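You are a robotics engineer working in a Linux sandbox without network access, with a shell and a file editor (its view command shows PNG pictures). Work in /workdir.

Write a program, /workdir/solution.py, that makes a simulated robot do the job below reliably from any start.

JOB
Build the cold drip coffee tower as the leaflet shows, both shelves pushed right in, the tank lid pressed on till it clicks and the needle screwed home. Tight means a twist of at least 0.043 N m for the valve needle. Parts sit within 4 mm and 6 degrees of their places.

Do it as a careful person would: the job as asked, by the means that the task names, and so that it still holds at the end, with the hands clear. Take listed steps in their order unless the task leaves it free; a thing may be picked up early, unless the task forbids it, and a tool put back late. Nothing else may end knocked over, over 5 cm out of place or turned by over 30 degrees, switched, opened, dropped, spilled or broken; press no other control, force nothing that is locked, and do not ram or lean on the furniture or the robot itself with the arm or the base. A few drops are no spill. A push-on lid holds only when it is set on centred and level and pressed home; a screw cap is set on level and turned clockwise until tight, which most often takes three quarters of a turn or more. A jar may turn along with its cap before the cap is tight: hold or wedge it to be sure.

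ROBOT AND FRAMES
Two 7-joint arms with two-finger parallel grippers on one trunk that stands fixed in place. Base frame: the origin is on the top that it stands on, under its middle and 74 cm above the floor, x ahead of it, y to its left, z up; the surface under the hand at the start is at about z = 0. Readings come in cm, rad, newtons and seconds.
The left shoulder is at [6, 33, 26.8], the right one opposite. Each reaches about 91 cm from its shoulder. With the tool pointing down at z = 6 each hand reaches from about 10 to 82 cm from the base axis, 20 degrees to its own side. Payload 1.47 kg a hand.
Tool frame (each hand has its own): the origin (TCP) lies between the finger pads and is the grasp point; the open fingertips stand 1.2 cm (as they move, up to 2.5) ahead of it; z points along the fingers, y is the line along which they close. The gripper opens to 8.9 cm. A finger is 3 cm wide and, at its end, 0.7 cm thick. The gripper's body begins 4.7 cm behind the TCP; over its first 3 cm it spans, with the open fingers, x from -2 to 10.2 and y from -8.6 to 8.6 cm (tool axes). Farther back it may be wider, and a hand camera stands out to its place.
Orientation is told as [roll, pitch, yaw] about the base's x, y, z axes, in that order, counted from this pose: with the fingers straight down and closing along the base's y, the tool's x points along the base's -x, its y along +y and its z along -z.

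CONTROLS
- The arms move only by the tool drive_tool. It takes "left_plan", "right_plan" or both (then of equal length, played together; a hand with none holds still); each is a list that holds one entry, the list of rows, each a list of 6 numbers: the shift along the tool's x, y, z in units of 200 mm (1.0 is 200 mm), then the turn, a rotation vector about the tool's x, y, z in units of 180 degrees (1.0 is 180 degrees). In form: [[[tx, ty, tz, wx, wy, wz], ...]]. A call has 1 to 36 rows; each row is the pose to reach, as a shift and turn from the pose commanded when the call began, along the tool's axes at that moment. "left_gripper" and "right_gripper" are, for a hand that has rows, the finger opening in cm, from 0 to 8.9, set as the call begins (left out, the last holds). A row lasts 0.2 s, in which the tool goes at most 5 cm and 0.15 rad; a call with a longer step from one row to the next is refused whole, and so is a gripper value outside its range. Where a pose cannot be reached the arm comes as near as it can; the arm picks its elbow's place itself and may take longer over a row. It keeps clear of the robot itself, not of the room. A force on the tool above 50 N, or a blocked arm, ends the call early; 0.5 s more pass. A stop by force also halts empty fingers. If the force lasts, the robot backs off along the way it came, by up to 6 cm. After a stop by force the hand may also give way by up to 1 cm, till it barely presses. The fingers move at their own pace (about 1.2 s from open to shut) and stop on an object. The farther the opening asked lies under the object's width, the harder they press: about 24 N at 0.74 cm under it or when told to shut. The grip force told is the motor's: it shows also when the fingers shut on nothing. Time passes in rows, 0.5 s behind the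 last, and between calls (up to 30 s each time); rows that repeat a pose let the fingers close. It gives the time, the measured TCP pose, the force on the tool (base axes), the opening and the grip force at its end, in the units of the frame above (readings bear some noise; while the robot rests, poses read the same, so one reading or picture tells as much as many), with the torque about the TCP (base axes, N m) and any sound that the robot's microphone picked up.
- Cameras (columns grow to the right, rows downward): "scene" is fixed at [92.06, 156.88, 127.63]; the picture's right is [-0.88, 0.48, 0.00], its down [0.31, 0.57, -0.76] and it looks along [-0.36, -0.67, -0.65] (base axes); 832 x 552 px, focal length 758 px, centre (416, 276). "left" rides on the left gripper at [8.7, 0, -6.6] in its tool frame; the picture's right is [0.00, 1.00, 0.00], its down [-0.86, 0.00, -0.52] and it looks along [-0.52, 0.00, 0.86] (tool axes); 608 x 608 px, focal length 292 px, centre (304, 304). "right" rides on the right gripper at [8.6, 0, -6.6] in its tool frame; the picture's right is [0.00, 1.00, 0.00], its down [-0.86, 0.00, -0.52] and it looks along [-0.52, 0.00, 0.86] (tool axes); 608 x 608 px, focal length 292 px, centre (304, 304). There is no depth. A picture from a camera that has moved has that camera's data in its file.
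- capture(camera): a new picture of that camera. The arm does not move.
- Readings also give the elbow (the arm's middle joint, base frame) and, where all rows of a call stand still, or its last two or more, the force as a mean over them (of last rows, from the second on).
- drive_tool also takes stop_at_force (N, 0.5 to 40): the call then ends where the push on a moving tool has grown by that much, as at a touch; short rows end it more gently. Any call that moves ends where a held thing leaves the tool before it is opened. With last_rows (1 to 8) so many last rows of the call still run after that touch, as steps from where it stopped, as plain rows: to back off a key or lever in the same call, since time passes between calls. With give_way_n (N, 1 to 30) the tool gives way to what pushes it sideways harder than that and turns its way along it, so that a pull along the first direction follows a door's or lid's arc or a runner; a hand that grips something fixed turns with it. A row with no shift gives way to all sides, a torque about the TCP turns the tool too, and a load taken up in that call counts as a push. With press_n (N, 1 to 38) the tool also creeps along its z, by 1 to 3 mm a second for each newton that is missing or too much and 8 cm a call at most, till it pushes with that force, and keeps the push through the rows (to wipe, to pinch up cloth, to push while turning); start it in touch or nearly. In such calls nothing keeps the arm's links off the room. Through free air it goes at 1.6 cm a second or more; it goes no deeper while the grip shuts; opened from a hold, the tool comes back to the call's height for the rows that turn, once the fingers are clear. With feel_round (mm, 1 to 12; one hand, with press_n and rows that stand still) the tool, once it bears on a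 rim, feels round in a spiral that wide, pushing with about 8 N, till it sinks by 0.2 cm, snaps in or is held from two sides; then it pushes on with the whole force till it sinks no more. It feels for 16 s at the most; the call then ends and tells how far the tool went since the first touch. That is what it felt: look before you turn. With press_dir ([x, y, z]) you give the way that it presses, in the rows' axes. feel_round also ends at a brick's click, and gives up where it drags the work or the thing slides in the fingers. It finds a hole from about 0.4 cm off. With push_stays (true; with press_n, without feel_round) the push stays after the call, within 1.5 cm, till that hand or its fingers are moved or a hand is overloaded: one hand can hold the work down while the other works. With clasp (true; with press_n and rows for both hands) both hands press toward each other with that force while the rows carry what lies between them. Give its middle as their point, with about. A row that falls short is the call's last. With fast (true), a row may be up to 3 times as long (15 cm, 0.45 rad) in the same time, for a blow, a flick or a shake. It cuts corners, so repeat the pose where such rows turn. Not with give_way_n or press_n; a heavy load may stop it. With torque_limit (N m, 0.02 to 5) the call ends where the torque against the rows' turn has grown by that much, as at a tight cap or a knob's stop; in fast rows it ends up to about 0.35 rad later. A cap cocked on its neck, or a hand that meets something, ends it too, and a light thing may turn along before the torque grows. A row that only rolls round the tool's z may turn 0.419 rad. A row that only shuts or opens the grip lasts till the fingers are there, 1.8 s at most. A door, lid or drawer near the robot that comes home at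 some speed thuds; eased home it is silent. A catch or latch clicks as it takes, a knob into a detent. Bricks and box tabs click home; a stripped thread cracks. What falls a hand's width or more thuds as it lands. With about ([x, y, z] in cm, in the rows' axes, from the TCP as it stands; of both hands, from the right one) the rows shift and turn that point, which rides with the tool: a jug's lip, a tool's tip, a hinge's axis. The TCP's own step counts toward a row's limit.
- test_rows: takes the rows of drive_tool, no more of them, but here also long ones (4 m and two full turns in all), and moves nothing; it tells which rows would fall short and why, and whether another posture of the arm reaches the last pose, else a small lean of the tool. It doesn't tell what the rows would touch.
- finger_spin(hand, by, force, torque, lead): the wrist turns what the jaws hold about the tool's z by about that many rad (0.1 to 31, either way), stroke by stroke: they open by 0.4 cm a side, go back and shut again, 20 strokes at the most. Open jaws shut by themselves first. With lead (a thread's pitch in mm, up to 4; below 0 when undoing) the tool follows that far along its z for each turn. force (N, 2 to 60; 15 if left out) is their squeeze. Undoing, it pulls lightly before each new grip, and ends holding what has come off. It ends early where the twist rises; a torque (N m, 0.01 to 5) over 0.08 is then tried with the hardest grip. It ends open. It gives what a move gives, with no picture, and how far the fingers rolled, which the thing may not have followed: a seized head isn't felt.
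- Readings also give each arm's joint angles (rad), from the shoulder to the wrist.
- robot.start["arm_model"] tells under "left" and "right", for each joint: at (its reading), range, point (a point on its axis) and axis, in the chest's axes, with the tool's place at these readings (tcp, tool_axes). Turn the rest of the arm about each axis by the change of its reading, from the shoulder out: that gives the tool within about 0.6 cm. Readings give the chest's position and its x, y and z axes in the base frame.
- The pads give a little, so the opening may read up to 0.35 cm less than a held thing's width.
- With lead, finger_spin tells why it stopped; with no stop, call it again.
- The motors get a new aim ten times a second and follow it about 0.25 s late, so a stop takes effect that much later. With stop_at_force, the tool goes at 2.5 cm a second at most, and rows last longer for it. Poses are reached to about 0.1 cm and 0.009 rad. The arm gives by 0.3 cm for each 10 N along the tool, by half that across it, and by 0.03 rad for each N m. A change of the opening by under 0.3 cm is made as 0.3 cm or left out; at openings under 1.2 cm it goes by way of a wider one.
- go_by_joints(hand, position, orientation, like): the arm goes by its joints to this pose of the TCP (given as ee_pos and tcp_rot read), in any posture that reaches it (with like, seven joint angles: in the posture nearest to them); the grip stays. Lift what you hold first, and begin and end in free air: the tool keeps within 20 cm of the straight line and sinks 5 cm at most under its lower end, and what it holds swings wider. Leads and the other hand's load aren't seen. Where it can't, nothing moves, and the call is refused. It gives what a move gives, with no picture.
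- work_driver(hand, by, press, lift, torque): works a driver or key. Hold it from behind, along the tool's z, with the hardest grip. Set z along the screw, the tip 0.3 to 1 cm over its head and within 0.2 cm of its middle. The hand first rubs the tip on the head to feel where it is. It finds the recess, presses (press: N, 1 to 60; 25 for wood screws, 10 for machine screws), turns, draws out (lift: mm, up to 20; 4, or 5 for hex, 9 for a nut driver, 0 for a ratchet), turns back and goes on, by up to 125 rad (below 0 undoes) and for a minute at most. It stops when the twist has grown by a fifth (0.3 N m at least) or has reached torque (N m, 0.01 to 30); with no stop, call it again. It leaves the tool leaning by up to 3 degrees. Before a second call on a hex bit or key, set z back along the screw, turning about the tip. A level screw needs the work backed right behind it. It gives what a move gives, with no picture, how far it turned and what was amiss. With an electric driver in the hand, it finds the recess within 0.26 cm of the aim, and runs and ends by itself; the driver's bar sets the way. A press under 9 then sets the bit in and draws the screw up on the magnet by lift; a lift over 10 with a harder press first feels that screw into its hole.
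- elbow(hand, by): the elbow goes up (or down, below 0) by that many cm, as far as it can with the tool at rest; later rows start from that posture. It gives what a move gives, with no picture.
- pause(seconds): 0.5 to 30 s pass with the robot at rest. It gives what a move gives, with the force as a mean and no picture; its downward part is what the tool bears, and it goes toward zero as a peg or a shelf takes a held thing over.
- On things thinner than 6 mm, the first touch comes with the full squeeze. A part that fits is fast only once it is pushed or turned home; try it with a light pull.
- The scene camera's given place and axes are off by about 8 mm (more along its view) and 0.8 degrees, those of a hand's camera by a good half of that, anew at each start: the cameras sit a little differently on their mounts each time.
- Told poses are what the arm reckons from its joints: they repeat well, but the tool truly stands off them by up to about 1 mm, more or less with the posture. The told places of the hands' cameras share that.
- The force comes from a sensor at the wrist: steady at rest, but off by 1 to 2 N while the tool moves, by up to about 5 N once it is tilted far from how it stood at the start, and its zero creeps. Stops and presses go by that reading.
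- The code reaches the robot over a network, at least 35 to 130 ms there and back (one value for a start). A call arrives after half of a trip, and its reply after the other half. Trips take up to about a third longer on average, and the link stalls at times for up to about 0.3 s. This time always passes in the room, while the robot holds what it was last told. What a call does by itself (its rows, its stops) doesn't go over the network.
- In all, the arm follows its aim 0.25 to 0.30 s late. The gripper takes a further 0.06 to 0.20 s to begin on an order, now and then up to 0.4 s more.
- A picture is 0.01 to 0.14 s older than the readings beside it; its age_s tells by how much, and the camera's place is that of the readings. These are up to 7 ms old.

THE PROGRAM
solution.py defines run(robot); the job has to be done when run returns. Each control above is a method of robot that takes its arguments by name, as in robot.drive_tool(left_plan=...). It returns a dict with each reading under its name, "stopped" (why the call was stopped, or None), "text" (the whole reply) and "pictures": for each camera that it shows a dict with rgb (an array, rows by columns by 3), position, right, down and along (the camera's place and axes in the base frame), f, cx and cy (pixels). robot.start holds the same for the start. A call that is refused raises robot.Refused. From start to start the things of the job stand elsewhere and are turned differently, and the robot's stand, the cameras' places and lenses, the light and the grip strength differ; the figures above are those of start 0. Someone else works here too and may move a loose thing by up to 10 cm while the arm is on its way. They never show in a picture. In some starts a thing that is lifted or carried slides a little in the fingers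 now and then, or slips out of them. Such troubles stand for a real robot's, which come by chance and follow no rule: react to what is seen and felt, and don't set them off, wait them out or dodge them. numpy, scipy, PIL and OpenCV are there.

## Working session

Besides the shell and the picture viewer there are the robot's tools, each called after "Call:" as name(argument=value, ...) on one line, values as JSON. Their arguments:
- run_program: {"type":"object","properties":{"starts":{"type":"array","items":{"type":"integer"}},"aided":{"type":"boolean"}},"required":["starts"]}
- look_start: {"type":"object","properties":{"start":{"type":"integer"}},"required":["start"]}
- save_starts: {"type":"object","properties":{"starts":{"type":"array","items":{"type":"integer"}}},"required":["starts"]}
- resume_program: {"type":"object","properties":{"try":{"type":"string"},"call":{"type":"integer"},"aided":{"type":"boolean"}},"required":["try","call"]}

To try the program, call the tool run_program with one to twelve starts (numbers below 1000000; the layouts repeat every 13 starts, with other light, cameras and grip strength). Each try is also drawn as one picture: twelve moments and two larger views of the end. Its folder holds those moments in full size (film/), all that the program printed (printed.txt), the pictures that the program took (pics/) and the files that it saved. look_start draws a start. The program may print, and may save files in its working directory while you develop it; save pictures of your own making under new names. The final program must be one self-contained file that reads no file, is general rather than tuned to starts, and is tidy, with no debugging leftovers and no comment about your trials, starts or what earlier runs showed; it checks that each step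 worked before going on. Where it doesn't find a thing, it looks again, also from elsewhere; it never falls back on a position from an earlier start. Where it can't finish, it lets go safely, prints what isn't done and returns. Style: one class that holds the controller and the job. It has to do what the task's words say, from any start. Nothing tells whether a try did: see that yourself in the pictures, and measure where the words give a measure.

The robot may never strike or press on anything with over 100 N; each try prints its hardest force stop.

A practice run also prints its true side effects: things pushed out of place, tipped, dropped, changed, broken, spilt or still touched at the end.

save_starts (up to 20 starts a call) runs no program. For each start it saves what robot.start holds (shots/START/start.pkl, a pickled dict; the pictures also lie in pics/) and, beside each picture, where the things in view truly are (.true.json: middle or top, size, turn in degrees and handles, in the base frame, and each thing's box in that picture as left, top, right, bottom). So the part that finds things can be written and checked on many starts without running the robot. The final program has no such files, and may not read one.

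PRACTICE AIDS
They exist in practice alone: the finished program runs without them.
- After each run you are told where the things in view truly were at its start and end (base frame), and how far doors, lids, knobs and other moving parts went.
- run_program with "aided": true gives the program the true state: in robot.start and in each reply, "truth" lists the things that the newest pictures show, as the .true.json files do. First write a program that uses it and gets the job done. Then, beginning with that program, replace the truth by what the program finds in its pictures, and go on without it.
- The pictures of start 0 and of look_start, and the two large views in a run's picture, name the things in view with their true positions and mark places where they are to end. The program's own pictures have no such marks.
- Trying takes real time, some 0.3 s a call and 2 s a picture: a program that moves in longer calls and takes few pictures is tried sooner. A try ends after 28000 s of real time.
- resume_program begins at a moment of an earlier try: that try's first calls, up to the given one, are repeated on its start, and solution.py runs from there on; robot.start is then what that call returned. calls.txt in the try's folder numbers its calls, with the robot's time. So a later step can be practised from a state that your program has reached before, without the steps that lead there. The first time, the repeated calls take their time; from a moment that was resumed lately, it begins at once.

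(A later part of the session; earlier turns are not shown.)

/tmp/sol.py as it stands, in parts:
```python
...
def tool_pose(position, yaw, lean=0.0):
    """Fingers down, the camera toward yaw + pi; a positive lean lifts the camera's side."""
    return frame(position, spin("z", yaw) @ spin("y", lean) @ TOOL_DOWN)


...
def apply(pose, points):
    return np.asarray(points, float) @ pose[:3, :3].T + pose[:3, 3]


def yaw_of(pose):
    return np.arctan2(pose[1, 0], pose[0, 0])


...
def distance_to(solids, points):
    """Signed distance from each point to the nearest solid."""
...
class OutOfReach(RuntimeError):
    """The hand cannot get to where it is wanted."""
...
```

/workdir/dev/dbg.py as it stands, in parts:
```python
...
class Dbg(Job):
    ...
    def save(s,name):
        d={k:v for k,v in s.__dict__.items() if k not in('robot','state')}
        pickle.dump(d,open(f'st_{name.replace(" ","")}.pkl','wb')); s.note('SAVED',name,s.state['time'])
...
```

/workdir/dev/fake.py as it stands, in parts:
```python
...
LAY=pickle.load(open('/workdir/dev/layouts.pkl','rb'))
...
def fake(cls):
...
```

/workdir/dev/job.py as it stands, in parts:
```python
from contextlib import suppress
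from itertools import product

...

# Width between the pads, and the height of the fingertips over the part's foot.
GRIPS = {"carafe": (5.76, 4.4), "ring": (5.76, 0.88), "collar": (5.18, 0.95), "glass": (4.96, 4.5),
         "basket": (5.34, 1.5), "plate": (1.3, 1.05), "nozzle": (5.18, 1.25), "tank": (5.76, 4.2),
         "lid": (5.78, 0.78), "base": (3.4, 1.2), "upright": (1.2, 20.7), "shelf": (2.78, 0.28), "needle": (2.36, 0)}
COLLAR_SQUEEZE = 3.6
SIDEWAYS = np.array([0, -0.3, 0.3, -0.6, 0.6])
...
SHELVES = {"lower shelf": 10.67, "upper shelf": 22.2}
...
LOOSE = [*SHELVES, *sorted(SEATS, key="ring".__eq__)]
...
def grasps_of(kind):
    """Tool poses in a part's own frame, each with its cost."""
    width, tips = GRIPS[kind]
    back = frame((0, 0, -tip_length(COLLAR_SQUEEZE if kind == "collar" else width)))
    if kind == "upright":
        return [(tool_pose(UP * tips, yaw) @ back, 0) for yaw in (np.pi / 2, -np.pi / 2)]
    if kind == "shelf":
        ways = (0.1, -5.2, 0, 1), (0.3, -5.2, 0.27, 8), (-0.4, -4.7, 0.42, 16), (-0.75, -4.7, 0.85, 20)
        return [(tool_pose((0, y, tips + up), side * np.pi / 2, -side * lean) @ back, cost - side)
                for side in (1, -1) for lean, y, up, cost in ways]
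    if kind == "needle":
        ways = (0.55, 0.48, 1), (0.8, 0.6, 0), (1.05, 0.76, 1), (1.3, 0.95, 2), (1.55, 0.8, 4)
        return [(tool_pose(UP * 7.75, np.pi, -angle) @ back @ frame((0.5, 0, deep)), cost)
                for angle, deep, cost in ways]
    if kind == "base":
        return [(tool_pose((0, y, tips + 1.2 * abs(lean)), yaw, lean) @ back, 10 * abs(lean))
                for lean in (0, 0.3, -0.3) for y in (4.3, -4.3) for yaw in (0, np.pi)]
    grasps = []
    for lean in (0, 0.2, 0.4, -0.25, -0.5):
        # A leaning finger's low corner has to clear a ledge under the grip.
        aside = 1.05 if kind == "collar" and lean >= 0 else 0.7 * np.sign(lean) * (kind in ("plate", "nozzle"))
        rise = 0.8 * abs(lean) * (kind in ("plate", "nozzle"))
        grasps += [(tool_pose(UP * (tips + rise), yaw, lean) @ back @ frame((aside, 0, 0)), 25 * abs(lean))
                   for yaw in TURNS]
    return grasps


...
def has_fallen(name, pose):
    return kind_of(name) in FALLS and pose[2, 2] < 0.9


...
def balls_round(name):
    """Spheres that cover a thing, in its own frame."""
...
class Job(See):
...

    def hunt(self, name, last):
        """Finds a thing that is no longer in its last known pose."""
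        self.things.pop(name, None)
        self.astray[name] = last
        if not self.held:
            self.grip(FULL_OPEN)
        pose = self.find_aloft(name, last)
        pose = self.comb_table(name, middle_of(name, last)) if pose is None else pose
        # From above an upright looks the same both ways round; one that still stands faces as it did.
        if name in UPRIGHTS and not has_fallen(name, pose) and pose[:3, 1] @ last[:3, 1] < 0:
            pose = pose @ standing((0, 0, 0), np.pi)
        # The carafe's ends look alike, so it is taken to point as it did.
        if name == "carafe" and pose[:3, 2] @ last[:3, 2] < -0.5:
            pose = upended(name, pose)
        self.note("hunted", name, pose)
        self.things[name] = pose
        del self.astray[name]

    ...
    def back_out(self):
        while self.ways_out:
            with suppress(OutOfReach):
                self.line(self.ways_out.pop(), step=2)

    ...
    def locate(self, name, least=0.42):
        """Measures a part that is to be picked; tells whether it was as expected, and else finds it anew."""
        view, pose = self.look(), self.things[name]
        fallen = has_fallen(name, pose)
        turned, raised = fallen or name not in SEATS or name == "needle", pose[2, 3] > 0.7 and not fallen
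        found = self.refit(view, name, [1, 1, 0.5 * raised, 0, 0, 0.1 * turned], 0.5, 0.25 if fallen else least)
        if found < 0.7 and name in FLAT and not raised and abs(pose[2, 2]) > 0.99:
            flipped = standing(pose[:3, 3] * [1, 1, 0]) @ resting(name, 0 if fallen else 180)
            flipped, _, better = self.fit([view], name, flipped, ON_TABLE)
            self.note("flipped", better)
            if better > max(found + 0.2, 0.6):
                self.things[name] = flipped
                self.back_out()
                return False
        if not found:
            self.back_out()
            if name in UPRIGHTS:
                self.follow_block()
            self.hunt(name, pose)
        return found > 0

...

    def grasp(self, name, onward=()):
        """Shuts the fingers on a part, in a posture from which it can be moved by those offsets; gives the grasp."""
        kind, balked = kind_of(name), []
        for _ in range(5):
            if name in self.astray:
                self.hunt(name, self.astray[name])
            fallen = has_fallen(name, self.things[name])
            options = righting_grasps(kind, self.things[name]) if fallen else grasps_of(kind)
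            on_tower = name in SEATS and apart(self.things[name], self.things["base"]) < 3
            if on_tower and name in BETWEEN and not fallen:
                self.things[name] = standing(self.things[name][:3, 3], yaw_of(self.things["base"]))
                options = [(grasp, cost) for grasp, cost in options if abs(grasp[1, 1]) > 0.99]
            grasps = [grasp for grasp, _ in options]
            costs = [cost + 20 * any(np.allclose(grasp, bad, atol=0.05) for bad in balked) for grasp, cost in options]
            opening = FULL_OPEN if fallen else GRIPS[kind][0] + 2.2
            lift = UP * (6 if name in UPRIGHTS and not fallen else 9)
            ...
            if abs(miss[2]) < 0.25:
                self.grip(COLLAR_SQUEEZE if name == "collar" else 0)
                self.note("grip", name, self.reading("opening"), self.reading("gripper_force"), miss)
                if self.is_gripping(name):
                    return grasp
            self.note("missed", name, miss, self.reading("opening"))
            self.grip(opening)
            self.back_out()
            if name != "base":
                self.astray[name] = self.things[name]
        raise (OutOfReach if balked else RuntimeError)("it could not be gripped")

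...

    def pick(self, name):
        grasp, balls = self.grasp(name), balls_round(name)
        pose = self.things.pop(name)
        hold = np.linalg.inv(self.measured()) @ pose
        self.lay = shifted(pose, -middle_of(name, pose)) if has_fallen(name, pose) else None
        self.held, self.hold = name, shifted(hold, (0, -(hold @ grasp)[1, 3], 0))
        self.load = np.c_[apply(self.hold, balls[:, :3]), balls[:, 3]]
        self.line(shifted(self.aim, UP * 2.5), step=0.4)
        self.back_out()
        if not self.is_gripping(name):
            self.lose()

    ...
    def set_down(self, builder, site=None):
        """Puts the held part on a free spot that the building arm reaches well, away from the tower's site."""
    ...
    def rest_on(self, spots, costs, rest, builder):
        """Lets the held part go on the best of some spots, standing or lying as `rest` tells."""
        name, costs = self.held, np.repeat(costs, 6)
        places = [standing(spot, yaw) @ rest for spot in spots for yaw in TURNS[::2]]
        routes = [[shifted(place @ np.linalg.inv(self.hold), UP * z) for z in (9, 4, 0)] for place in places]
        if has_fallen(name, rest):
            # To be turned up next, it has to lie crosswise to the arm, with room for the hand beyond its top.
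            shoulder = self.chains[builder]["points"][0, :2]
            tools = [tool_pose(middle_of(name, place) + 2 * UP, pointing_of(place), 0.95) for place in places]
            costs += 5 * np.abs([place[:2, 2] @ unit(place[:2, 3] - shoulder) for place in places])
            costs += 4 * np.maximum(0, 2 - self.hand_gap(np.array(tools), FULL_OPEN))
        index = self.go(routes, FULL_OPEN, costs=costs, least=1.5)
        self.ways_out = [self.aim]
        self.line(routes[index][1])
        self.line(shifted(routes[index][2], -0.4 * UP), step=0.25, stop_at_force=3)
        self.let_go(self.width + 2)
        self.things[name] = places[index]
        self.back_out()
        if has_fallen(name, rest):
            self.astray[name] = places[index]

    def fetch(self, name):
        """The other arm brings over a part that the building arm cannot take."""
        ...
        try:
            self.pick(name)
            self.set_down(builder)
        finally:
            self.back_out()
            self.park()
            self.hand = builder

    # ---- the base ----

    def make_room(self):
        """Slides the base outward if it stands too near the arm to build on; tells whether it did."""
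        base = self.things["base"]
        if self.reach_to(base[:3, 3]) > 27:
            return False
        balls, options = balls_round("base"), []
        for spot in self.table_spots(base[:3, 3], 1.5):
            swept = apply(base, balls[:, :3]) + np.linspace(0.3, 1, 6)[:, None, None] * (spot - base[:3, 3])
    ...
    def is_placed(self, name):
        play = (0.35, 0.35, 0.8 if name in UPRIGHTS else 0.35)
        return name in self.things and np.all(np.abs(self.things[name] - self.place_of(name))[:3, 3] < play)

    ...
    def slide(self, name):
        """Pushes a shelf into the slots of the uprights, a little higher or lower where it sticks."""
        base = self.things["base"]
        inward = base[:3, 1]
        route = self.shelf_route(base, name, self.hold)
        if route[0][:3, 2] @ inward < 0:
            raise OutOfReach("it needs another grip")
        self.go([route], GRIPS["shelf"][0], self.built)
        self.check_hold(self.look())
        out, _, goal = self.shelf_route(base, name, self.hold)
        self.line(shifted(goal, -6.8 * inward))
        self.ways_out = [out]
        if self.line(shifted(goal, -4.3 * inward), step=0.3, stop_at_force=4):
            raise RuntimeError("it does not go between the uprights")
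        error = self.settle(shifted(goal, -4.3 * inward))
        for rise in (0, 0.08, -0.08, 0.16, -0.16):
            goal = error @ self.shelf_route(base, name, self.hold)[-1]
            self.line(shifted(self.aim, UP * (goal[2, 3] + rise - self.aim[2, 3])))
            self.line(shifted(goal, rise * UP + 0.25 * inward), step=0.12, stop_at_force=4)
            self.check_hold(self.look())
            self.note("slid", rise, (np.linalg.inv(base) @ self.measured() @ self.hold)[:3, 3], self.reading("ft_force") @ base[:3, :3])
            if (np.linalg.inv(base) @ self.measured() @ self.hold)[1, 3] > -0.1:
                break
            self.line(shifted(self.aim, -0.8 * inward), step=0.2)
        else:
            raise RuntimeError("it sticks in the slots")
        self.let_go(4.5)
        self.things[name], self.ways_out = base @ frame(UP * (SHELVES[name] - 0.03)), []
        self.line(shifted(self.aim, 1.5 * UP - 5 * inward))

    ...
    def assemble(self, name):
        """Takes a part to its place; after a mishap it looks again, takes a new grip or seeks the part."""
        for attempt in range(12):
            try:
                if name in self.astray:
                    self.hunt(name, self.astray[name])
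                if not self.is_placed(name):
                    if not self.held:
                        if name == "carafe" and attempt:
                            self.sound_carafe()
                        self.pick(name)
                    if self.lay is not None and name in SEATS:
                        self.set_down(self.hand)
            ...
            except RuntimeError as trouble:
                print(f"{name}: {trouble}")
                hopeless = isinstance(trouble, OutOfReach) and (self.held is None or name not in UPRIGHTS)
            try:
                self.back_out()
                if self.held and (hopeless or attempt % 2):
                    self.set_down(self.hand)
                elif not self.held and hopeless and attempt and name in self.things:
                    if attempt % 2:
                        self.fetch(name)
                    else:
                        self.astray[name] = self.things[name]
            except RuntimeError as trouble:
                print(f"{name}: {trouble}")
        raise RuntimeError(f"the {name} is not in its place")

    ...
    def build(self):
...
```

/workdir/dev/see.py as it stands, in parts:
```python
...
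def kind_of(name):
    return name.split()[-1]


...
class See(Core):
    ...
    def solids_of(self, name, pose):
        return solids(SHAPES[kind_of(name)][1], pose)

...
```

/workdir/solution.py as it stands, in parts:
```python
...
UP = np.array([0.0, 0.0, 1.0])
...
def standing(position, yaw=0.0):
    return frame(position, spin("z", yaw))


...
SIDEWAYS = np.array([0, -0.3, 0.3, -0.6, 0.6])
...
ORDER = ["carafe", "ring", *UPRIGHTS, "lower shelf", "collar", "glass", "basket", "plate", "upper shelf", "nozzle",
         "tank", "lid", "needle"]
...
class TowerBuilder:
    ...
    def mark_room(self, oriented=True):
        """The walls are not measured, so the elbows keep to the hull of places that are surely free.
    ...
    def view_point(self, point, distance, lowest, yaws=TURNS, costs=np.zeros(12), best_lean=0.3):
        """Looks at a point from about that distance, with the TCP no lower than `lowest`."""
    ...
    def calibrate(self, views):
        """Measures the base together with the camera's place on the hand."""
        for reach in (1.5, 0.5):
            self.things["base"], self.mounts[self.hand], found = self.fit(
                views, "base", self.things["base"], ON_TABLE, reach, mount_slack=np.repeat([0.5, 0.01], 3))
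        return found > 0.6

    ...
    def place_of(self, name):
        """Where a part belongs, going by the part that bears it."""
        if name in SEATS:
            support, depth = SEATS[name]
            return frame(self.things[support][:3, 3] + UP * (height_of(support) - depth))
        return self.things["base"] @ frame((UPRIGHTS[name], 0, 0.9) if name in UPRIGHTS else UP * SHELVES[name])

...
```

View /workdir/runs/083_start175/film.png

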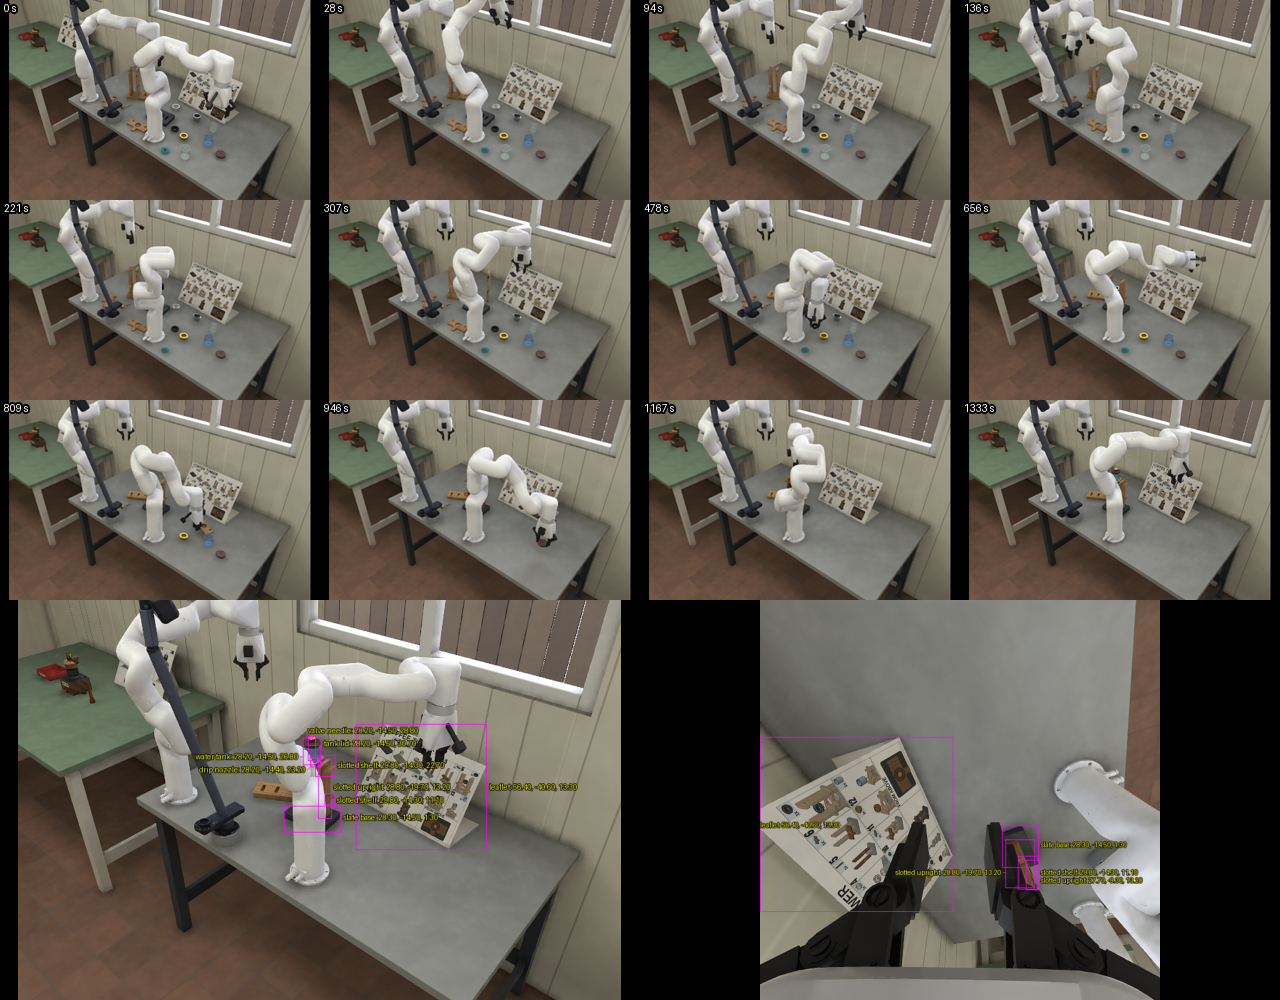

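```bash
cd /workdir && python3 -c "
from PIL import Image
import glob
f=sorted(glob.glob('runs/083_start175/pics/*_right.png'))[-2:]
print(f)
W=Image.new('RGB',(608*2,608))
for i,m in enumerate(f): W.paste(Image.open(m).convert('RGB'),(608*i,0))
W.save('/tmp/m175.png')"; cat dev/fake.py dev/k.py | head -120
```

```text
['runs/083_start175/pics/809_right.png', 'runs/083_start175/pics/811_right.png']
"""Kinematic stand-in for the robot, with perfect perception."""
import pickle,time,copy,types
import job
from job import *
np.set_printoptions(precision=2,suppress=True,linewidth=200)
LAY=pickle.load(open('/workdir/dev/layouts.pkl','rb'))
LAY[2]['leaflet']=standing((8.5,65.6,0),np.radians(84))@AT_REST['leaflet']
for L in LAY.values() if isinstance(LAY,dict) else LAY: L['leaflet']=standing(L['leaflet'][:3,3]*[1,1,0],yaw_of(L['leaflet']))@frame((0,-2.12,0))@AT_REST['leaflet']; L['lower shelf']=L.pop('first shelf'); L['upper shelf']=L.pop('second shelf')
class Robot:
    class Refused(Exception): pass
    def __init__(r,st):
        r.start=pickle.load(open(f'/workdir/shots/{st}/start.pkl','rb')); r.k=Core(r); r.log=[]; r.w={h:8.9 for h in HANDS}; r.width=None; r.dist=0
        r.q={h:np.array(r.start[h+'_joint angles']) for h in HANDS}; r.T={h:r.k.measured(h) for h in HANDS}
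        for h in HANDS:
            lo,hi=np.transpose(r.start['arm_model'][h]['range']); r.k.chains[h].update(low=lo-.1,high=hi+.1)
    def reply(r,text='',stopped=None):
        o=dict(text=text,stopped=stopped,heard='snap')
        for h in HANDS:
            T=r.T[h]; o.update({h+'_ee_pos':T[:3,3].copy(),h+'_tcp_rot':Rotation.from_matrix(T[:3,:3]@TOOL_DOWN).as_euler('xyz'),h+'_joint angles':r.q[h].copy(),h+'_opening':r.w[h],h+'_ft_force':np.zeros(3),h+'_torque':np.array([0,0,.1*(r.w[h]<3)]),h+'_gripper_force':9})
        return o
    def go_by_joints(r,hand,position,orientation,like):
        r.dist+=np.abs(like-r.q[hand]).max(); r.log+=[(hand,q) for q in np.linspace(r.q[hand],like,8)]
        r.q[hand]=np.array(like); r.T[hand]=frame(position,Rotation.from_euler('xyz',orientation).as_matrix()@TOOL_DOWN); return r.reply()
    def drive_tool(r,**a):
        for h in HANDS:
            if h+'_plan' not in a: continue
            T0=r.T[h]; r.k.hand=h
            if h+'_gripper' in a: r.w[h]=max(a[h+'_gripper'],r.width or 0) if a[h+'_gripper']<r.w[h] else a[h+'_gripper']
            for row in np.array(a[h+'_plan'][0]):
                G=T0@frame(row[:3]*20,Rotation.from_rotvec(row[3:]*np.pi).as_matrix())
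                q,ok=r.k.inverse(G[None],r.q[h][None],6)
                if not ok[0] or np.abs(q[0]-r.q[h]).max()>1.5: return r.reply('short by')
                r.q[h]=q[0]; r.T[h]=G; r.log.append((h,q[0]))
        return r.reply()
def fake(cls):
    class Fake(cls):
        def __init__(s,st,true=None):
            cls.__init__(s,Robot(st)); s.true=copy.deepcopy(true or LAY[st%13]); s.looks=[]
        def grip(s,w):
            s.robot.width=None if w>s.robot.w[s.hand] else job.GRIPS[kind_of(s.now)][0] if w==0 and s.picking else None
            return cls.grip(s,w)
        picking=False
        def grasp(s,name,*a,**k):
            s.now=name; s.picking=True
            try:
                g=cls.grasp(s,name,*a,**k)
                if name=='base' or (g[2,2]>-.99 and name in SEATS and name!='needle'): print('   grasp',name,g[:3,3],g[2,0].round(2))
                return g
            finally: s.picking=False
        def drag_base(s,spot): s.now='drag'; print('   drag',s.things['base'][:2,3],spot[:2],s.reach_to(spot).round()); cls.drag_base(s,spot); s.true['base']=s.things['base']
        def set_down(s,*b): print('   set down',s.held,s.hand); cls.set_down(s,*b)
        def travel(s,way):
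            if way[0][5]*way[-1][5]<0: s.odd=s.odd+[s.now.replace(' ','')[:7]+'*'*bool(s.held)+'+-'[int(way[-1][5]<0)]]
            return cls.travel(s,way)
        odd=[]
        def view_point(s,*a):
            n,s.now=s.now,''; v=cls.view_point(s,*a); s.now=n; s.nov+=not v; return v
        nov=0
        def choose(s,routes,opening,near=(),costs=0.,least=.3):
            try: return cls.choose(s,routes,opening,near,costs,least)
            except RuntimeError:
                if s.now!='':
                    R=np.array(routes); g=s.hand_gap(R.reshape(-1,4,4),opening,near).reshape(R.shape[:2]); i=g.min(1).argmax()
                    sh=s.chains[s.hand]['points'][0]; out=[]
                    for P in R[i]:
                        q,c=s.postures(np.tile(P,(200,1,1,1)),s.guesses(np.tile(P,(200,1,1))),opening); out.append(f"r{np.linalg.norm(P[:2,3]-sh[:2]):.0f}z{P[2,3]:.0f}:{c.min():.1f}({(c<50).sum()})")
                    print('   FAIL',s.now,s.held,'handgap',g[i],*out)
                raise
        def screw_needle(s): s.now='needle'; s.picking=True; cls.screw_needle(s); s.picking=False
        seen=()
        def shelf_is_in(s,name,play): s.now='push'; cls.shelf_is_in(s,name,play); r=name in s.seen; s.seen=s.seen+(name,); return r
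        def choose_front(s): s.now='front'; cls.choose_front(s)
        def look(s,c=None): s.looks.append((s.hand,s.measured())); return dict(hand=s.hand,tool=s.measured())
        def search(s,views,name,near=None,fall=0,over=()): return (0.,None) if fall else (1.,s.true[name] if name in s.true else s.things[name])
        def fit(s,views,name,pose,*a,**k): return pose,s.mounts[s.hand],1.
    return Fake
import sys,os; sys.path.insert(0,'/workdir/dev'); os.environ['OMP_NUM_THREADS']='1'
from fake import *
import traceback
F=fake(Job)
for st in map(int,sys.argv[1:]):
    s=F(st); t=time.time(); s.now=''
    try:
        s.build()
        print(st,'ok',len(s.looks),'missed views',s.nov,f'{time.time()-t:.0f}s dist {s.robot.dist:.0f}',*s.odd,flush=True)
    except RuntimeError as e: print(st,'FAILED',s.now,s.held,e,[f.name for f in traceback.extract_tb(e.__traceback__)[2:]],flush=True)
```

View /tmp/m175.png

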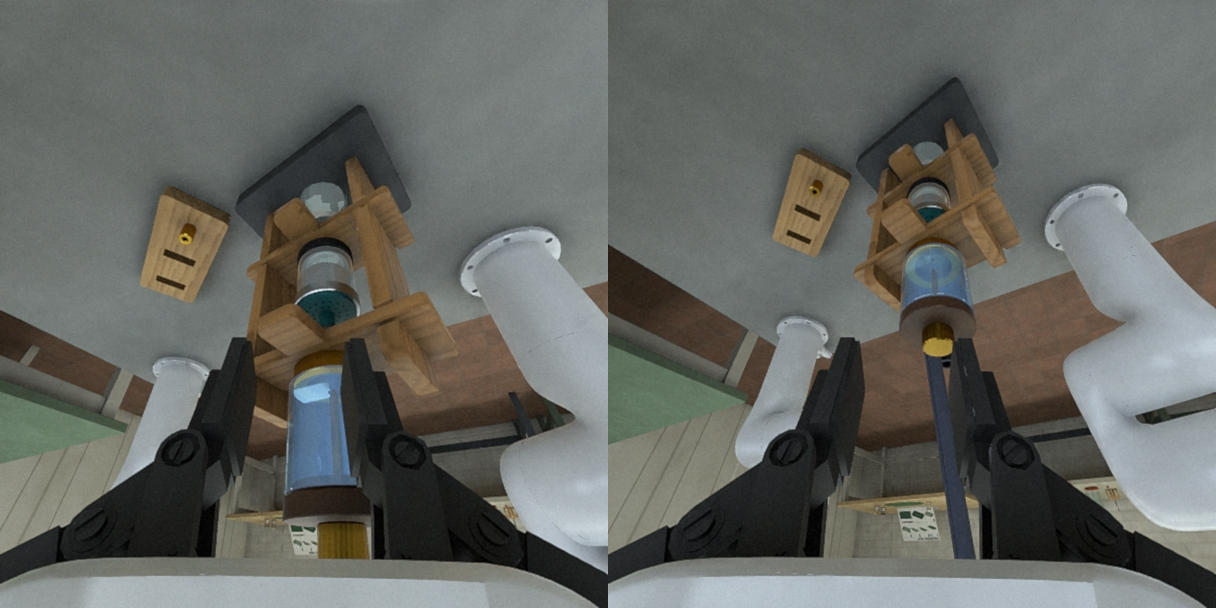

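```bash
cd /workdir && cp -r dev dev_old11 && python3 - <<'EOF'
import re
p='dev/job.py'; s=open(p).read()
def rep(a,b):
    global s
    assert s.count(a)==1,(s.count(a),a); s=s.replace(a,b)
rep('''# Width between the pads, and the height of the fingertips over the part's foot.
GRIPS = {"carafe": (5.76, 4.4), "ring": (5.76, 0.88), "collar": (5.18, 0.95), "glass": (4.96, 4.5),
         "basket": (5.34, 1.5), "plate": (1.3, 1.05), "nozzle": (5.18, 1.25), "tank": (5.76, 4.2),
         "lid": (5.78, 0.78), "base": (3.4, 1.2), "upright": (1.2, 20.7), "shelf": (2.78, 0.28), "needle": (2.36, 0)}
''','''# Width between the pads, and the height of the fingertips over the part's foot; "board" is a shelf taken across.
GRIPS = {"carafe": (5.76, 4.4), "ring": (5.76, 0.88), "collar": (5.18, 0.95), "glass": (4.96, 4.5),
         "basket": (5.34, 1.5), "plate": (1.3, 1.05), "nozzle": (5.18, 1.25), "tank": (5.76, 4.2),
         "lid": (5.78, 0.78), "base": (3.4, 1.2), "upright": (1.2, 20.7), "shelf": (2.78, 0.28), "board": (5.98, 0.28),
         "needle": (2.36, 0)}
''')
rep('''    if kind == "needle":
        ways = (0.55''','''    if kind == "board":
        return [(tool_pose((x, 0, tips + 1.4 * abs(lean)), yaw, lean) @ back, abs(x) + 10 * abs(lean))
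                for lean in (0, 0.4, -0.4) for x in (3.5, -3.5, 6.4, -6.4) for yaw in (0, np.pi)]
    if kind == "needle":
        ways = (0.55''')
rep('''    def grasp(self, name, onward=()):''','''    def grasp(self, name, onward=(), across=False):''')
rep('''        kind, balked = kind_of(name), []
''','''        kind, balked = "board" if across else kind_of(name), []
''')
rep('''    def pick(self, name):
        grasp, balls = self.grasp(name), balls_round(name)
''','''    def pick(self, name, across=False):
        grasp, balls = self.grasp(name, across=across), balls_round(name)
''')
rep('''    # ---- the base ----
''','''    def unblock(self, name):
        """Makes room round a crowded part: a shelf is itself taken across and put aside, or else a neighbour is."""
        body = apply(self.things[name], balls_round(name)[:, :3])
        gaps = {other: distance_to(self.solids_of(other, pose), body).min() for other, pose in self.things.items()
                if other in LOOSE and other not in (name, *self.built)}
        crowd = sorted((other for other in gaps if gaps[other] < 9), key=gaps.get)
        # The part may have knocked the nearest ones aside, and may now hide them.
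        for other in [other for other in crowd if gaps[other] < 2]:
            with suppress(RuntimeError):
                self.hunt(other, self.things[other])
        for other in [name] * (name in SHELVES) + [other for other in crowd if other in self.things]:
            with suppress(OutOfReach):
                self.pick(other, across=other in SHELVES)
            if self.held:
                return self.set_down(self.hand)
        raise OutOfReach("nothing round it can be put aside")

    # ---- the base ----
''')
rep('''        if route[0][:3, 2] @ inward < 0:
''','''        if route[0][:3, 2] @ inward < 0 or abs(route[0][:3, 1] @ inward) > 0.5:
''')
rep('''            try:
                if name in self.astray:
                    self.hunt(name, self.astray[name])
                if not self.is_placed(name):''','''            try:
                if self.held not in (None, name):
                    self.set_down(self.hand)
                if name in self.astray:
                    self.hunt(name, self.astray[name])
                if not self.is_placed(name):''')
rep('''                    if attempt % 2:
                        self.fetch(name)
                    else:
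                        self.astray[name] = self.things[name]
''','''                    next(remedies)(name)
''')
rep('''        for attempt in range(12):
            try:
                if self.held not in''','''        remedies = cycle([self.fetch, self.unblock, self.doubt, self.unblock])
        for attempt in range(12):
            try:
                if self.held not in''')
rep('''    def hunt(self, name, last):''','''    def doubt(self, name):
        """Has a thing sought anew before it is next taken."""
        self.astray[name] = self.things[name]

    def hunt(self, name, last):''')
rep('''            if name != "base":
                self.astray[name] = self.things[name]
''','''            if name != "base":
                self.doubt(name)
''')
rep('''        if has_fallen(name, rest):
            self.astray[name] = places[index]
''','''        if has_fallen(name, rest):
            self.doubt(name)
''')
rep('from itertools import product','from itertools import cycle, product')
open(p,'w').write(s)
EOF
cat dev/build.py | head -70; grep -n "def solids_of" -A8 dev/see.py; grep -n "def __init__" -A8 dev/see.py
```

```text
"""Merges core.py, see.py and job.py into one self-contained solution."""
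import ast,re,sys
HEAD='''"""Builds the cold drip coffee tower.

Lengths are in cm. Each part is modelled as a stack of slabs; it is found by its colour and measured by
fitting the model's edges to the pictures of the hand's camera. One arm does the building, along ways that
are planned round the things found, and each step is checked by sight or touch before the next.
"""
from contextlib import suppress
from functools import lru_cache
from itertools import product

import cv2
import numpy as np
from scipy.spatial import ConvexHull
from scipy.spatial.transform import Rotation
'''
consts,funcs,inits,methods=[],[],[],[]
for fn in ('core','see','job'):
    src=open(f'/workdir/dev/{fn}.py').read(); lines=src.split('\n'); drop=set()
    for n in ast.walk(ast.parse(src)):
        if isinstance(n,ast.Expr) and isinstance(n.value,ast.Call) and getattr(n.value.func,'attr','')=='note': drop|=set(range(n.lineno-1,n.end_lineno))
        if isinstance(n,ast.FunctionDef) and n.name=='note': drop|=set(range(n.lineno-1,n.end_lineno+1))
        if isinstance(n,(ast.Import,ast.ImportFrom)): drop|=set(range(n.lineno-1,n.end_lineno))
    src='\n'.join(l for i,l in enumerate(lines) if i not in drop)
    top,cls=re.split(r'^class (?:Core|See|Job)\b.*\n',src,flags=re.M)
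    funcs.append(top.strip('\n'))
    m=re.match(r'    def __init__\(self, robot\):\n(.*?)\n\n(.*)',cls,flags=re.S)
    inits+=[l for l in m.group(1).split('\n') if 'super()' not in l]
    methods.append(m.group(2).strip('\n'))
titles=['geometry and the robot','the shapes of things, and how they look','how the parts are gripped and where they belong']
out=HEAD+'\n'+'\n\n\n'.join(f'# ---- {t} ----\n\n{f}' for t,f in zip(titles,funcs))
out+='\n\n\nclass TowerBuilder:\n    """Drives the robot through the whole job."""\n\n    def __init__(self, robot):\n'+'\n'.join(inits)+'\n\n'+'\n\n'.join(methods)
out+='\n\n\ndef run(robot):\n    TowerBuilder(robot).work()\n'
compile(out,'solution.py','exec')
open(sys.argv[1] if len(sys.argv)>1 else '/workdir/solution.py','w').write(out)
print(len(out.split('\n')),'lines; longest',max(map(len,out.split('\n'))))
242:    def solids_of(self, name, pose):
243-        return solids(SHAPES[kind_of(name)][1], pose)
244-
245-    # ---- seeing ----
246-
247-    def look(self, camera=None):
248-        """A labelled picture from the working hand's camera, or from the one named."""
249-        camera = camera or self.hand
250-        picture = self.call("capture", camera=camera)["pictures"][camera]
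237:    def __init__(self, robot):
238-        super().__init__(robot)
239-        self.mounts = {"left": CAMERA, "right": CAMERA, "scene": np.eye(4)}
240-        self.table_tints = {}
241-
242-    def solids_of(self, name, pose):
243-        return solids(SHAPES[kind_of(name)][1], pose)
244-
245-    # ---- seeing ----
```

```bash
cd /workdir && python3 - <<'EOF'
p='dev/job.py'; s=open(p).read()
a='''                if self.held not in (None, name):
'''
assert s.count(a)==1
s=s.replace(a,'''                self.back_out()
'''+a)
open(p,'w').write(s)
p='dev/build.py'; s=open(p).read(); s=s.replace('from itertools import product','from itertools import cycle, product'); open(p,'w').write(s)
EOF
cat dev/lay.py | head -40; cat dev/perch.py; python3 - <<'EOF'
import sys; sys.path.insert(0,'/workdir/dev')
from fake import *
for k,v in LAY[4].items(): print(k,v[:3,3],round(np.degrees(yaw_of(v))))
EOF
```

```text
"""Offline: how many picks does a lying part need until it stands?"""
import sys,os; sys.path.insert(0,sys.argv[1]); os.environ['OMP_NUM_THREADS']='1'
from fake import *
import io,contextlib
F=fake(Job)
class L(F):
    def is_gripping(s,name): return True
    def locate(s,name,least=0): return True
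def one(st):
    out=[]
    with contextlib.redirect_stdout(io.StringIO()):
        s=L(st); s.now=''; s.survey()
        for _ in range(3):
            if not s.make_room(): break
        base=copy.deepcopy((s.things,s.robot.q,s.robot.T,s.aims,s.state)); rng=np.random.default_rng(st)
        for name in ('carafe','glass','tank','basket'):
            s.things,s.robot.q,s.robot.T,s.aims,s.state=copy.deepcopy(base); s.held=None; s.load=np.zeros((0,4)); s.ways_out=[]
            at=s.things[name][:3,3].copy(); pose=standing((0,0,0),rng.uniform(0,6.28))@resting(name,FALLS[name][0]); pose=shifted(pose,at-middle_of(name,pose))
            n=0
            try:
                while has_fallen(name,pose) and n<6:
                    s.things[name]=pose; s.astray={}; n+=1
                    s.pick(name); s.set_down(s.hand); pose=s.things[name]
                    if has_fallen(name,pose):
                        m=middle_of(name,pose); pose=standing((0,0,0),np.arctan2(pose[1,2],pose[0,2]))@resting(name,FALLS[name][0]); pose=shifted(pose,m-middle_of(name,pose))
                out.append(f'{name}:{n}'+'!'*bool(has_fallen(name,pose)))
            except RuntimeError as e: out.append(f'{name}:{n}E({str(e)[:12]},{bool(s.held)})')
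    return st,out
if __name__=='__main__':
    from multiprocessing import Pool
    for r in Pool(os.cpu_count()).imap(one,range(13)): print(r[0],*r[1],flush=True)
import sys
sys.path.insert(0,'/workdir/dev')
from dbg import *
def run(robot):
    s=Dbg(robot); s.attempt(go,s)
def go(s):
    views=s.survey(); s.save('surveyed'); rng=np.random.default_rng(int(abs(s.things['base'][0,3])*1000)+11)
    shelf=min(SHELVES,key=lambda n:abs(s.reach_to(s.things[n][:3,3])-40))
    for name in rng.permutation(['basket','plate','nozzle','collar','lid','ring']).tolist()+['glass','tank']:
        try:
            on=shelf if rng.random()<.55 else 'base'
            _,_,_,top,hx,hy,_=SHAPES[kind_of(on)][1][0]
            spot=apply(s.things[on],(rng.uniform(-1,1)*(hx+1),rng.uniform(-1,1)*(hy+1),0))
            s.pick(name); h=rng.uniform(4,7)
            s.go([[standing(spot+(top+h)*UP,y)@np.linalg.inv(s.hold)] for y in TURNS],FULL_OPEN,least=1)
            w=float(s.reading('opening')); s.astray[name]=s.measured()@s.hold; s.held=None; s.load=np.zeros((0,4))
            s.line(shifted(s.aim,1*heading(rng.uniform(0,6.3))+UP),step=1.,opening=min(8.9,w+3))
            s.call('pause',seconds=2); s.note('DROP',name,'on',on,spot)
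        except RuntimeError as e:
            s.note('ERR',name,e); s.back_out()
            if s.held: s.let_go(8.9)
            continue
        for k in range(4):
            try:
                if not s.held: s.pick(name)
                if s.lay is None and k==0: s.check_hold(s.look())
                s.set_down(s.hand)
                if name not in s.astray:
                    s.refit(s.look(),name,[.5,.5,0,0,0,0]); s.ts(name); s.note('RECOVERED',name,k); break
            except RuntimeError as e:
                s.note('ERR',name,e); s.back_out()
                if 'nowhere' in str(e): break
        else:
            s.note('UNRECOVERED',name)
            if s.held: s.let_go(8.9)
base [36.2 22.2  0. ] -105
carafe [65.1 24.2  0. ] 122
glass [48.7 37.1  0. ] -32
basket [51.5 28.   0. ] 41
ring [60.4 30.9  0. ] 132
collar [60.  16.5  0. ] 101
plate [55.1  6.1  0. ] -46
nozzle [72.7 40.1  0. ] -119
tank [57.4 42.7  0. ] 177
lid [75.8 29.8  0. ] 19
needle [29.15 -8.99  0.21] 150
leaflet [40.09 62.84 13.6 ] 34
rack [25.7  2.4  0. ] 29
lower shelf [45.54 -1.89  0.  ] 128
upper shelf [ 13.29 -18.23   0.  ] -84
```

```bash
cd /workdir && cat > dev/r173.py <<'EOF'
import sys
sys.path.insert(0,'/workdir/dev')
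from dbg import *
def run(robot):
    import fake
    s=Dbg(robot); s.ncall=168; s.things=dict(fake.LAY[4]); T=s.things
    T['base']=T['base']@standing((0,0,0),np.pi); T['block']=T.pop('rack')
    s.mark_room()
    feet=[p[:3,3] for p in T.values()]+[c['points'][0] for c in s.chains.values()]
    s.table=ConvexHull(np.array(feet)[:,:2]).equations
    for n in ORDER[:4]: T[n]=s.place_of(n); s.built.append(n)
    views=[v for a in (0,2,4) for v in s.view_point(T['base'][:3,3]+3*UP,35,30,a+SIDEWAYS,np.zeros(5))]
    s.calibrate(views)
    for n in ORDER[:4]: T[n]=s.place_of(n)
    T.pop('lower shelf'); s.astray['lower shelf']=standing((50,5,0))
    for n in ORDER[4:9]: s.attempt(s.assemble,n)
EOF
cp dev/r173.py solution.py
```

```text
(no output)
```

Call:
resume_program(try="083_start173", call=168, aided=true)

```text
start 173: the program ran to its end; ended at 706 s after 272 calls; force stops 0; side effects: none; picture: runs/084_start173/film.png
truly, at the start (base frame, cm): slate base middle [36.2, 22.2, 1.3], turned -105.0 degrees; slotted upright middle [20.9, -0.3, 12.8], turned 29.0 degrees; slotted shelf middle [46.8, -0.9, 0.5], turned 128.0 degrees; slotted upright middle [25.7, 2.4, 12.8], turned 29.0 degrees; slotted shelf middle [11.7, -18.4, 0.5], turned -84.0 degrees; coffee carafe middle [65.1, 24.2, 3.6], turned 122.0 degrees; funnel ring middle [60.4, 30.9, 0.9], turned 132.0 degrees; rubber collar middle [60.0, 16.5, 0.9], turned 101.0 degrees; brew glass middle [48.7, 37.1, 3.1], turned -32.0 degrees; coffee basket middle [51.5, 28.0, 2.0], turned 41.0 degrees; shower plate middle [55.1, 6.1, 1.2], turned -46.0 degrees; drip nozzle middle [72.7, 40.1, 1.2], turned -119.0 degrees; water tank middle [57.4, 42.7, 3.6], turned 177.0 degrees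; tank lid middle [75.8, 29.8, 0.8], turned 19.0 degrees; valve needle middle [32.8, -11.1, 0.8], turned -137.0 degrees; leaflet middle [38.9, 64.6, 13.3], turned 34.0 degrees
truly, at the end (base frame, cm): slate base middle [36.2, 22.2, 1.3], turned -105.0 degrees; slotted upright middle [34.9, 17.1, 13.2], turned 75.0 degrees; slotted shelf middle [37.9, 21.7, 11.1], turned 75.0 degrees; slotted upright middle [37.5, 27.2, 13.2], turned 75.0 degrees; slotted shelf middle [11.7, -18.4, 0.5], turned -84.0 degrees; coffee carafe middle [36.2, 22.2, 4.4], turned 108.0 degrees; rubber collar middle [36.4, 22.1, 11.7], turned 18.0 degrees; brew glass middle [36.4, 22.1, 14.0], turned -45.0 degrees; coffee basket middle [36.4, 22.1, 16.1], turned -16.0 degrees; shower plate middle [36.4, 22.1, 18.7], turned -29.0 degrees; drip nozzle middle [72.7, 40.1, 1.2], turned -119.0 degrees; water tank middle [57.4, 42.7, 3.6], turned 177.0 degrees; tank lid middle [75.8, 29.8, 0.8], turned 19.0 degrees; valve needle middle [32.8, -11.1, 0.8], turned -137.0 degrees; parts block middle [25.7, 2.5, 2.3], turned 29.0 degrees; leaflet middle [38.9, 64.6, 13.3], turned 34.0 degrees
#190 lower shelf: there is no room for the hand
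#191 lower shelf: there is no room for the hand
#195 lower shelf: there is no room for the hand
#196 lower shelf: there is no room for the hand
#259 DONE cpu 31 MB 340
#283 DONE cpu 2 MB 340
#324 glass: it does not go in
#357 DONE cpu 4 MB 340
#385 DONE cpu 3 MB 340
#425 plate: it does not go in
#440 DONE cpu 3 MB 340
```

```bash
cd /workdir && cut -c1-170 runs/084_start173/log.txt | sed -n 1,130p
```

```text
#180 calibrated 0.93 [36.19 22.20 0.00 y75.2 t0.0] [ 8.08 -0.1  -6.62]
#180 SAVED lower shelf 296.90
#186 recognise lower shelf 0.79
#189 recognise lower shelf 0.52
#189 hunted lower shelf [51.96 8.95 0.00 y96.1 t0.0]
#189    TRUE shelf [53.6, 9.2] z[0.0, 2.2] y96.0 t8 | shelf [11.7, -18.4] z[0.0, 1.0] y-84.0 t0
#190 lower shelf: there is no room for the hand
#191 lower shelf: there is no room for the hand
#195 lower shelf: there is no room for the hand
#196 lower shelf: there is no room for the hand
#200 recognise plate 0.79 0.57
#203 recognise plate 0.69 0.51
#207 perched plate 0.39 0.43 0.27 0.26 0.40 0.43 0.27 0.26 0.34 0.26 0.19 0.18 0.50
#207 hunted plate [57.67 5.54 0.57 y0.1 t8.0]
#207    TRUE plate [57.5, 5.6] z[-0.3, 3.3] y-47.0 t11
#211 refit lower shelf 0.44 [0.09 0.4  0.  ] [52.06 9.36 0.00 y96.2 t0.0]
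#214 refit lower shelf 0.27 [-0.13  0.03  0.  ] [51.92 9.39 0.00 y95.8 t0.0]
#218 recognise lower shelf 0.82
#221 recognise lower shelf 0.63
#221 hunted lower shelf [52.05 9.04 0.00 y96.2 t0.0]
#221    TRUE shelf [53.6, 9.2] z[0.0, 2.2] y96.0 t8 | shelf [11.7, -18.4] z[0.0, 1.0] y-84.0 t0
#225 refit lower shelf 0.48 [-0.06  0.24  0.  ] [51.99 9.27 0.00 y96.6 t0.0]
#228 refit lower shelf 0.28 [-0.09  0.04  0.  ] [51.90 9.31 0.00 y95.9 t0.0]
#229 grip lower shelf 6.03 27.7 [-0.02 -0.03  0.01]
#240 refit lower shelf 0.96 [-0.37 -0.19  0.  ] [42.82 -2.49 0.00 y60.8 t0.0]
#243 refit lower shelf 0.73 [-0.17  0.06  0.  ] [42.65 -2.44 0.00 y60.7 t0.0]
#244 grip lower shelf 2.81 27.8 [ 0.09 -0.02  0.  ]
#248    TRUE shelf [46.8, 19.3] z[10.6, 11.7] y75.0 t0 | shelf [11.7, -18.4] z[0.0, 1.0] y-84.0 t0
#248 hold lower shelf 0.70 [ 0. -0. -0.] [-0.26  0.01 -0.03]
#248 hold lower shelf 0.88 [ 0.09 -0.   -0.11] [ 0.2   0.4  -0.28]
#248    belief [44.93 19.81 10.63 y75.0 t0.5]
#256    TRUE shelf [37.8, 21.8] z[10.6, 11.6] y75.0 t0 | shelf [11.7, -18.4] z[0.0, 1.0] y-84.0 t0
#256 hold lower shelf 0.77 [-0.  0.  0.] [-0.    0.03 -0.16]
#256 hold lower shelf 0.81 [ 0.07 -0.01 -0.12] [ 0.31  0.56 -0.03]
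#256    belief [35.91 22.24 10.57 y75.7 t0.4]
#256 slid 0 [-0.03  0.28 10.57] [-0.05  0.19 -0.4 ]
#259 refit lower shelf 0.80 [-0.08 -0.01 -0.02] [36.11 22.18 10.62 y75.7 t0.0]
#259    TRUE shelf [37.9, 21.8] z[10.6, 11.6] y75.0 t0 | shelf [11.7, -18.4] z[0.0, 1.0] y-84.0 t0
#259 DONE cpu 31 MB 340
#259 SAVED collar 437.90
#262 refit collar 0.79 [-0.27  0.    0.  ] [59.73 16.50 0.00 y101.0 t0.0]
#265 refit collar 0.63 [-0.05  0.02  0.  ] [59.68 16.52 0.00 y101.0 t0.0]
#265 flipped 0.33
#266 grip collar 3.97 9.7 [ 0.05 -0.04 -0.03]
#272    TRUE collar [37.6, 27.7] z[28.3, 30.2] y17.0 t0
#272 hold collar 0.60 [ 0.06 -0.01  0.  ] [ 0.02 -0.01  0.  ]
#272 hold collar 0.60 [ 0.02 -0.01  0.07] [ 0.01 -0.52  0.  ]
#272    belief [37.64 27.95 28.32 y15.4 t0.1]
#272 refit lower shelf 0.95 [0.19 0.07 0.  ] [36.30 22.25 10.62 y75.7 t0.0]
#279 lowered (0, 0) 0.41 [0.2 1.1 0.6]
#283 refit collar 0.93 [ 0.01 -0.04  0.24] [36.31 22.20 11.07 y15.4 t0.0]
#283    TRUE collar [36.3, 22.1] z[10.7, 13.5] y18.0 t9
#283 DONE cpu 2 MB 340
#283 SAVED glass 473.60
#288 refit glass 0.97 [-0.06  0.09  0.  ] [48.64 37.19 0.00 y-32.0 t0.0]
#291 refit glass 0.59 [0.02 0.15 0.  ] [48.66 37.34 0.00 y-32.0 t0.0]
#293 grip glass 4.96 27.7 [-0.04 -0.16  0.02]
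#298    TRUE glass [37.8, 27.7] z[28.4, 34.5] y-45.0 t0
#298 hold glass 0.55 [ 0.02  0.02 -0.  ] [-0.28  0.   -0.  ]
#298 hold glass 0.66 [ 0.12 -0.02 -0.06] [ 0.14 -0.44  0.  ]
#298 hold glass 0.57 [-0.14  0.01  0.32] [-0.04  0.55 -0.  ]
#298 hold glass 0.36 [ 0.11 -0.    1.17] [ 0.03  1.18 -0.  ]
#298    belief [37.78 27.98 28.43 y-44.8 t0.4]
#298 refit collar 0.97 [-0.01 -0.04  0.  ] [36.29 22.16 11.07 y15.4 t0.0]
#305 lowered (0, 0) 1.30 [-0.3  0.2  0.5]
#308 lowered (1, 0) 1.30 [-0.3  0.2  0.3]
#311 lowered (-1, 0) 1.21 [-0.2  0.4  0.2]
#314 lowered (0, 1) 1.29 [-0.3  0.3  0.6]
#317 lowered (0, -1) 1.27 [0.  0.4 0.5]
#320 lowered (2, 0) 1.31 [0.1 0.2 0.5]
#323 lowered (-2, 0) 1.08 [-0.4  0.4  0.2]
#324 glass: it does not go in
#328    TRUE glass [37.8, 27.7] z[28.4, 34.5] y-45.0 t0
#328 hold glass 0.54 [-0. -0. -0.] [-0.08 -0.    0.  ]
#328 hold glass 0.57 [ 0.06 -0.01 -0.02] [-0.11 -0.61 -0.  ]
#328 hold glass 0.50 [-0.16 -0.    0.31] [ 0.12  0.91 -0.  ]
#328 hold glass 0.23 [ 0.04 -0.    1.26] [0.05 0.44 0.  ]
#328    belief [37.79 28.02 28.43 y-44.7 t0.3]
#328 refit collar 0.94 [0.05 0.01 0.  ] [36.34 22.17 11.07 y15.4 t0.0]
#335 lowered (0, 0) 1.30 [-0.3  0.2  0.4]
#338 lowered (1, 0) 1.28 [-0.1  0.3  0.4]
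#341 lowered (-1, 0) 1.15 [-0.4  0.2  0.3]
#344 lowered (0, 1) 1.26 [-0.7  0.3  0. ]
#347 lowered (0, -1) 1.19 [-0.1  0.3 -0.7]
#350 lowered (2, 0) 1.29 [-0.1  0.3  0.2]
#353 lowered (-2, 0) -0.29 [-0.2  0.   0.7]
#357 refit glass 0.97 [ 0.04 -0.04 -0.08] [36.38 22.14 11.18 y-44.8 t0.0]
#357    TRUE glass [36.4, 22.1] z[11.0, 17.1] y-45.0 t0
#357 DONE cpu 4 MB 340
#357 SAVED basket 585.60
#362 refit basket 0.59 [-0.08  0.13  0.  ] [51.42 28.13 0.00 y41.0 t0.0]
#365 refit basket 0.53 [-0.06  0.09  0.  ] [51.36 28.22 0.00 y41.0 t0.0]
#366 grip basket 5.37 27.3 [ 0.03 -0.07  0.01]
#373    TRUE basket [37.9, 27.7] z[28.4, 32.5] y-14.0 t0
#373 hold basket 0.51 [ 0.01 -0.   -0.  ] [0.09 0.   0.  ]
#373 hold basket 0.61 [-0.02 -0.01 -0.02] [ 0.03 -1.18  0.  ]
#373 hold basket 0.37 [-0.05 -0.01  0.9 ] [ 0.04 -1.81  0.  ]
#373 hold basket 0.17 [-0.03 -0.    1.44] [ 0.05 -0.06  0.  ]
#373    belief [37.97 27.93 28.43 y-14.6 t0.3]
#373 refit glass 0.93 [-0.    0.01  0.  ] [36.38 22.15 11.18 y-44.8 t0.0]
#381 lowered (0, 0) -0.22 [-0.3  0.6  0.3]
#385 refit basket 0.94 [-0.02 -0.06 -0.1 ] [36.36 22.08 14.18 y-14.6 t0.0]
#385    TRUE basket [36.3, 22.0] z[14.1, 18.1] y-14.0 t0
#385 DONE cpu 3 MB 340
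#385 SAVED plate 632.30
#389 refit plate 0.58 [0.23 0.06 0.  ] [57.90 5.60 0.57 y0.1 t8.0]
#392 refit plate 0.43 [ 0.03 -0.1   0.  ] [57.92 5.50 0.57 y0.1 t8.0]
#393 grip plate 1.33 27.8 [0.02 0.09 0.  ]
#399    TRUE plate [37.8, 27.9] z[27.4, 30.7] y-32.0 t8
#399 hold plate 0.36 [-0.01  0.01 -0.  ] [-0.1 -0.   0. ]
#399 hold plate 0.39 [ 0.24 -0.   -0.1 ] [-0.01 -1.86 -0.  ]
#399 hold plate 0.34 [-0.15  0.    0.59] [-0.02 -1.37  0.  ]
#399    belief [37.91 27.85 28.38 y15.3 t0.1]
#399 refit basket 0.90 [ 0.01 -0.02  0.  ] [36.37 22.06 14.18 y-14.6 t0.0]
#406 lowered (0, 0) 0.59 [-0.6 -0.1  0. ]
#409 lowered (1, 0) 0.52 [-0.9 -0.4  1. ]
#412 lowered (-1, 0) 0.51 [-0.7 -0.2  0.7]
#415 lowered (0, 1) 0.48 [-0.8  0.   0.7]
#418 lowered (0, -1) 0.48 [-0.5 -0.2  0.6]
#421 lowered (2, 0) 0.46 [-0.7  0.3  0.8]
#424 lowered (-2, 0) 0.46 [-0.7 -0.9  0.6]
#425 plate: it does not go in
#429    TRUE plate [37.9, 28.0] z[27.8, 30.3] y-30.0 t1
#429 hold plate 0.45 [-0.01  0.01  0.  ] [-0.1 -0.   0. ]
#429 hold plate 0.68 [-0.1  -0.01  0.26] [ 0.01 -2.06 -0.  ]
#429 hold plate 0.62 [-0.09 -0.    0.54] [-0.03 -2.55 -0.  ]
#429    belief [37.98 28.12 28.13 y15.3 t2.0]
#429 refit basket 0.92 [0.03 0.14 0.  ] [36.39 22.21 14.18 y-14.6 t0.0]
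#436 lowered (0, 0) 0.23 [-0.5 -0.2  0.6]
#440 refit plate 0.98 [ 0.07 -0.06  0.11] [36.46 22.15 17.70 y15.3 t0.0]
```

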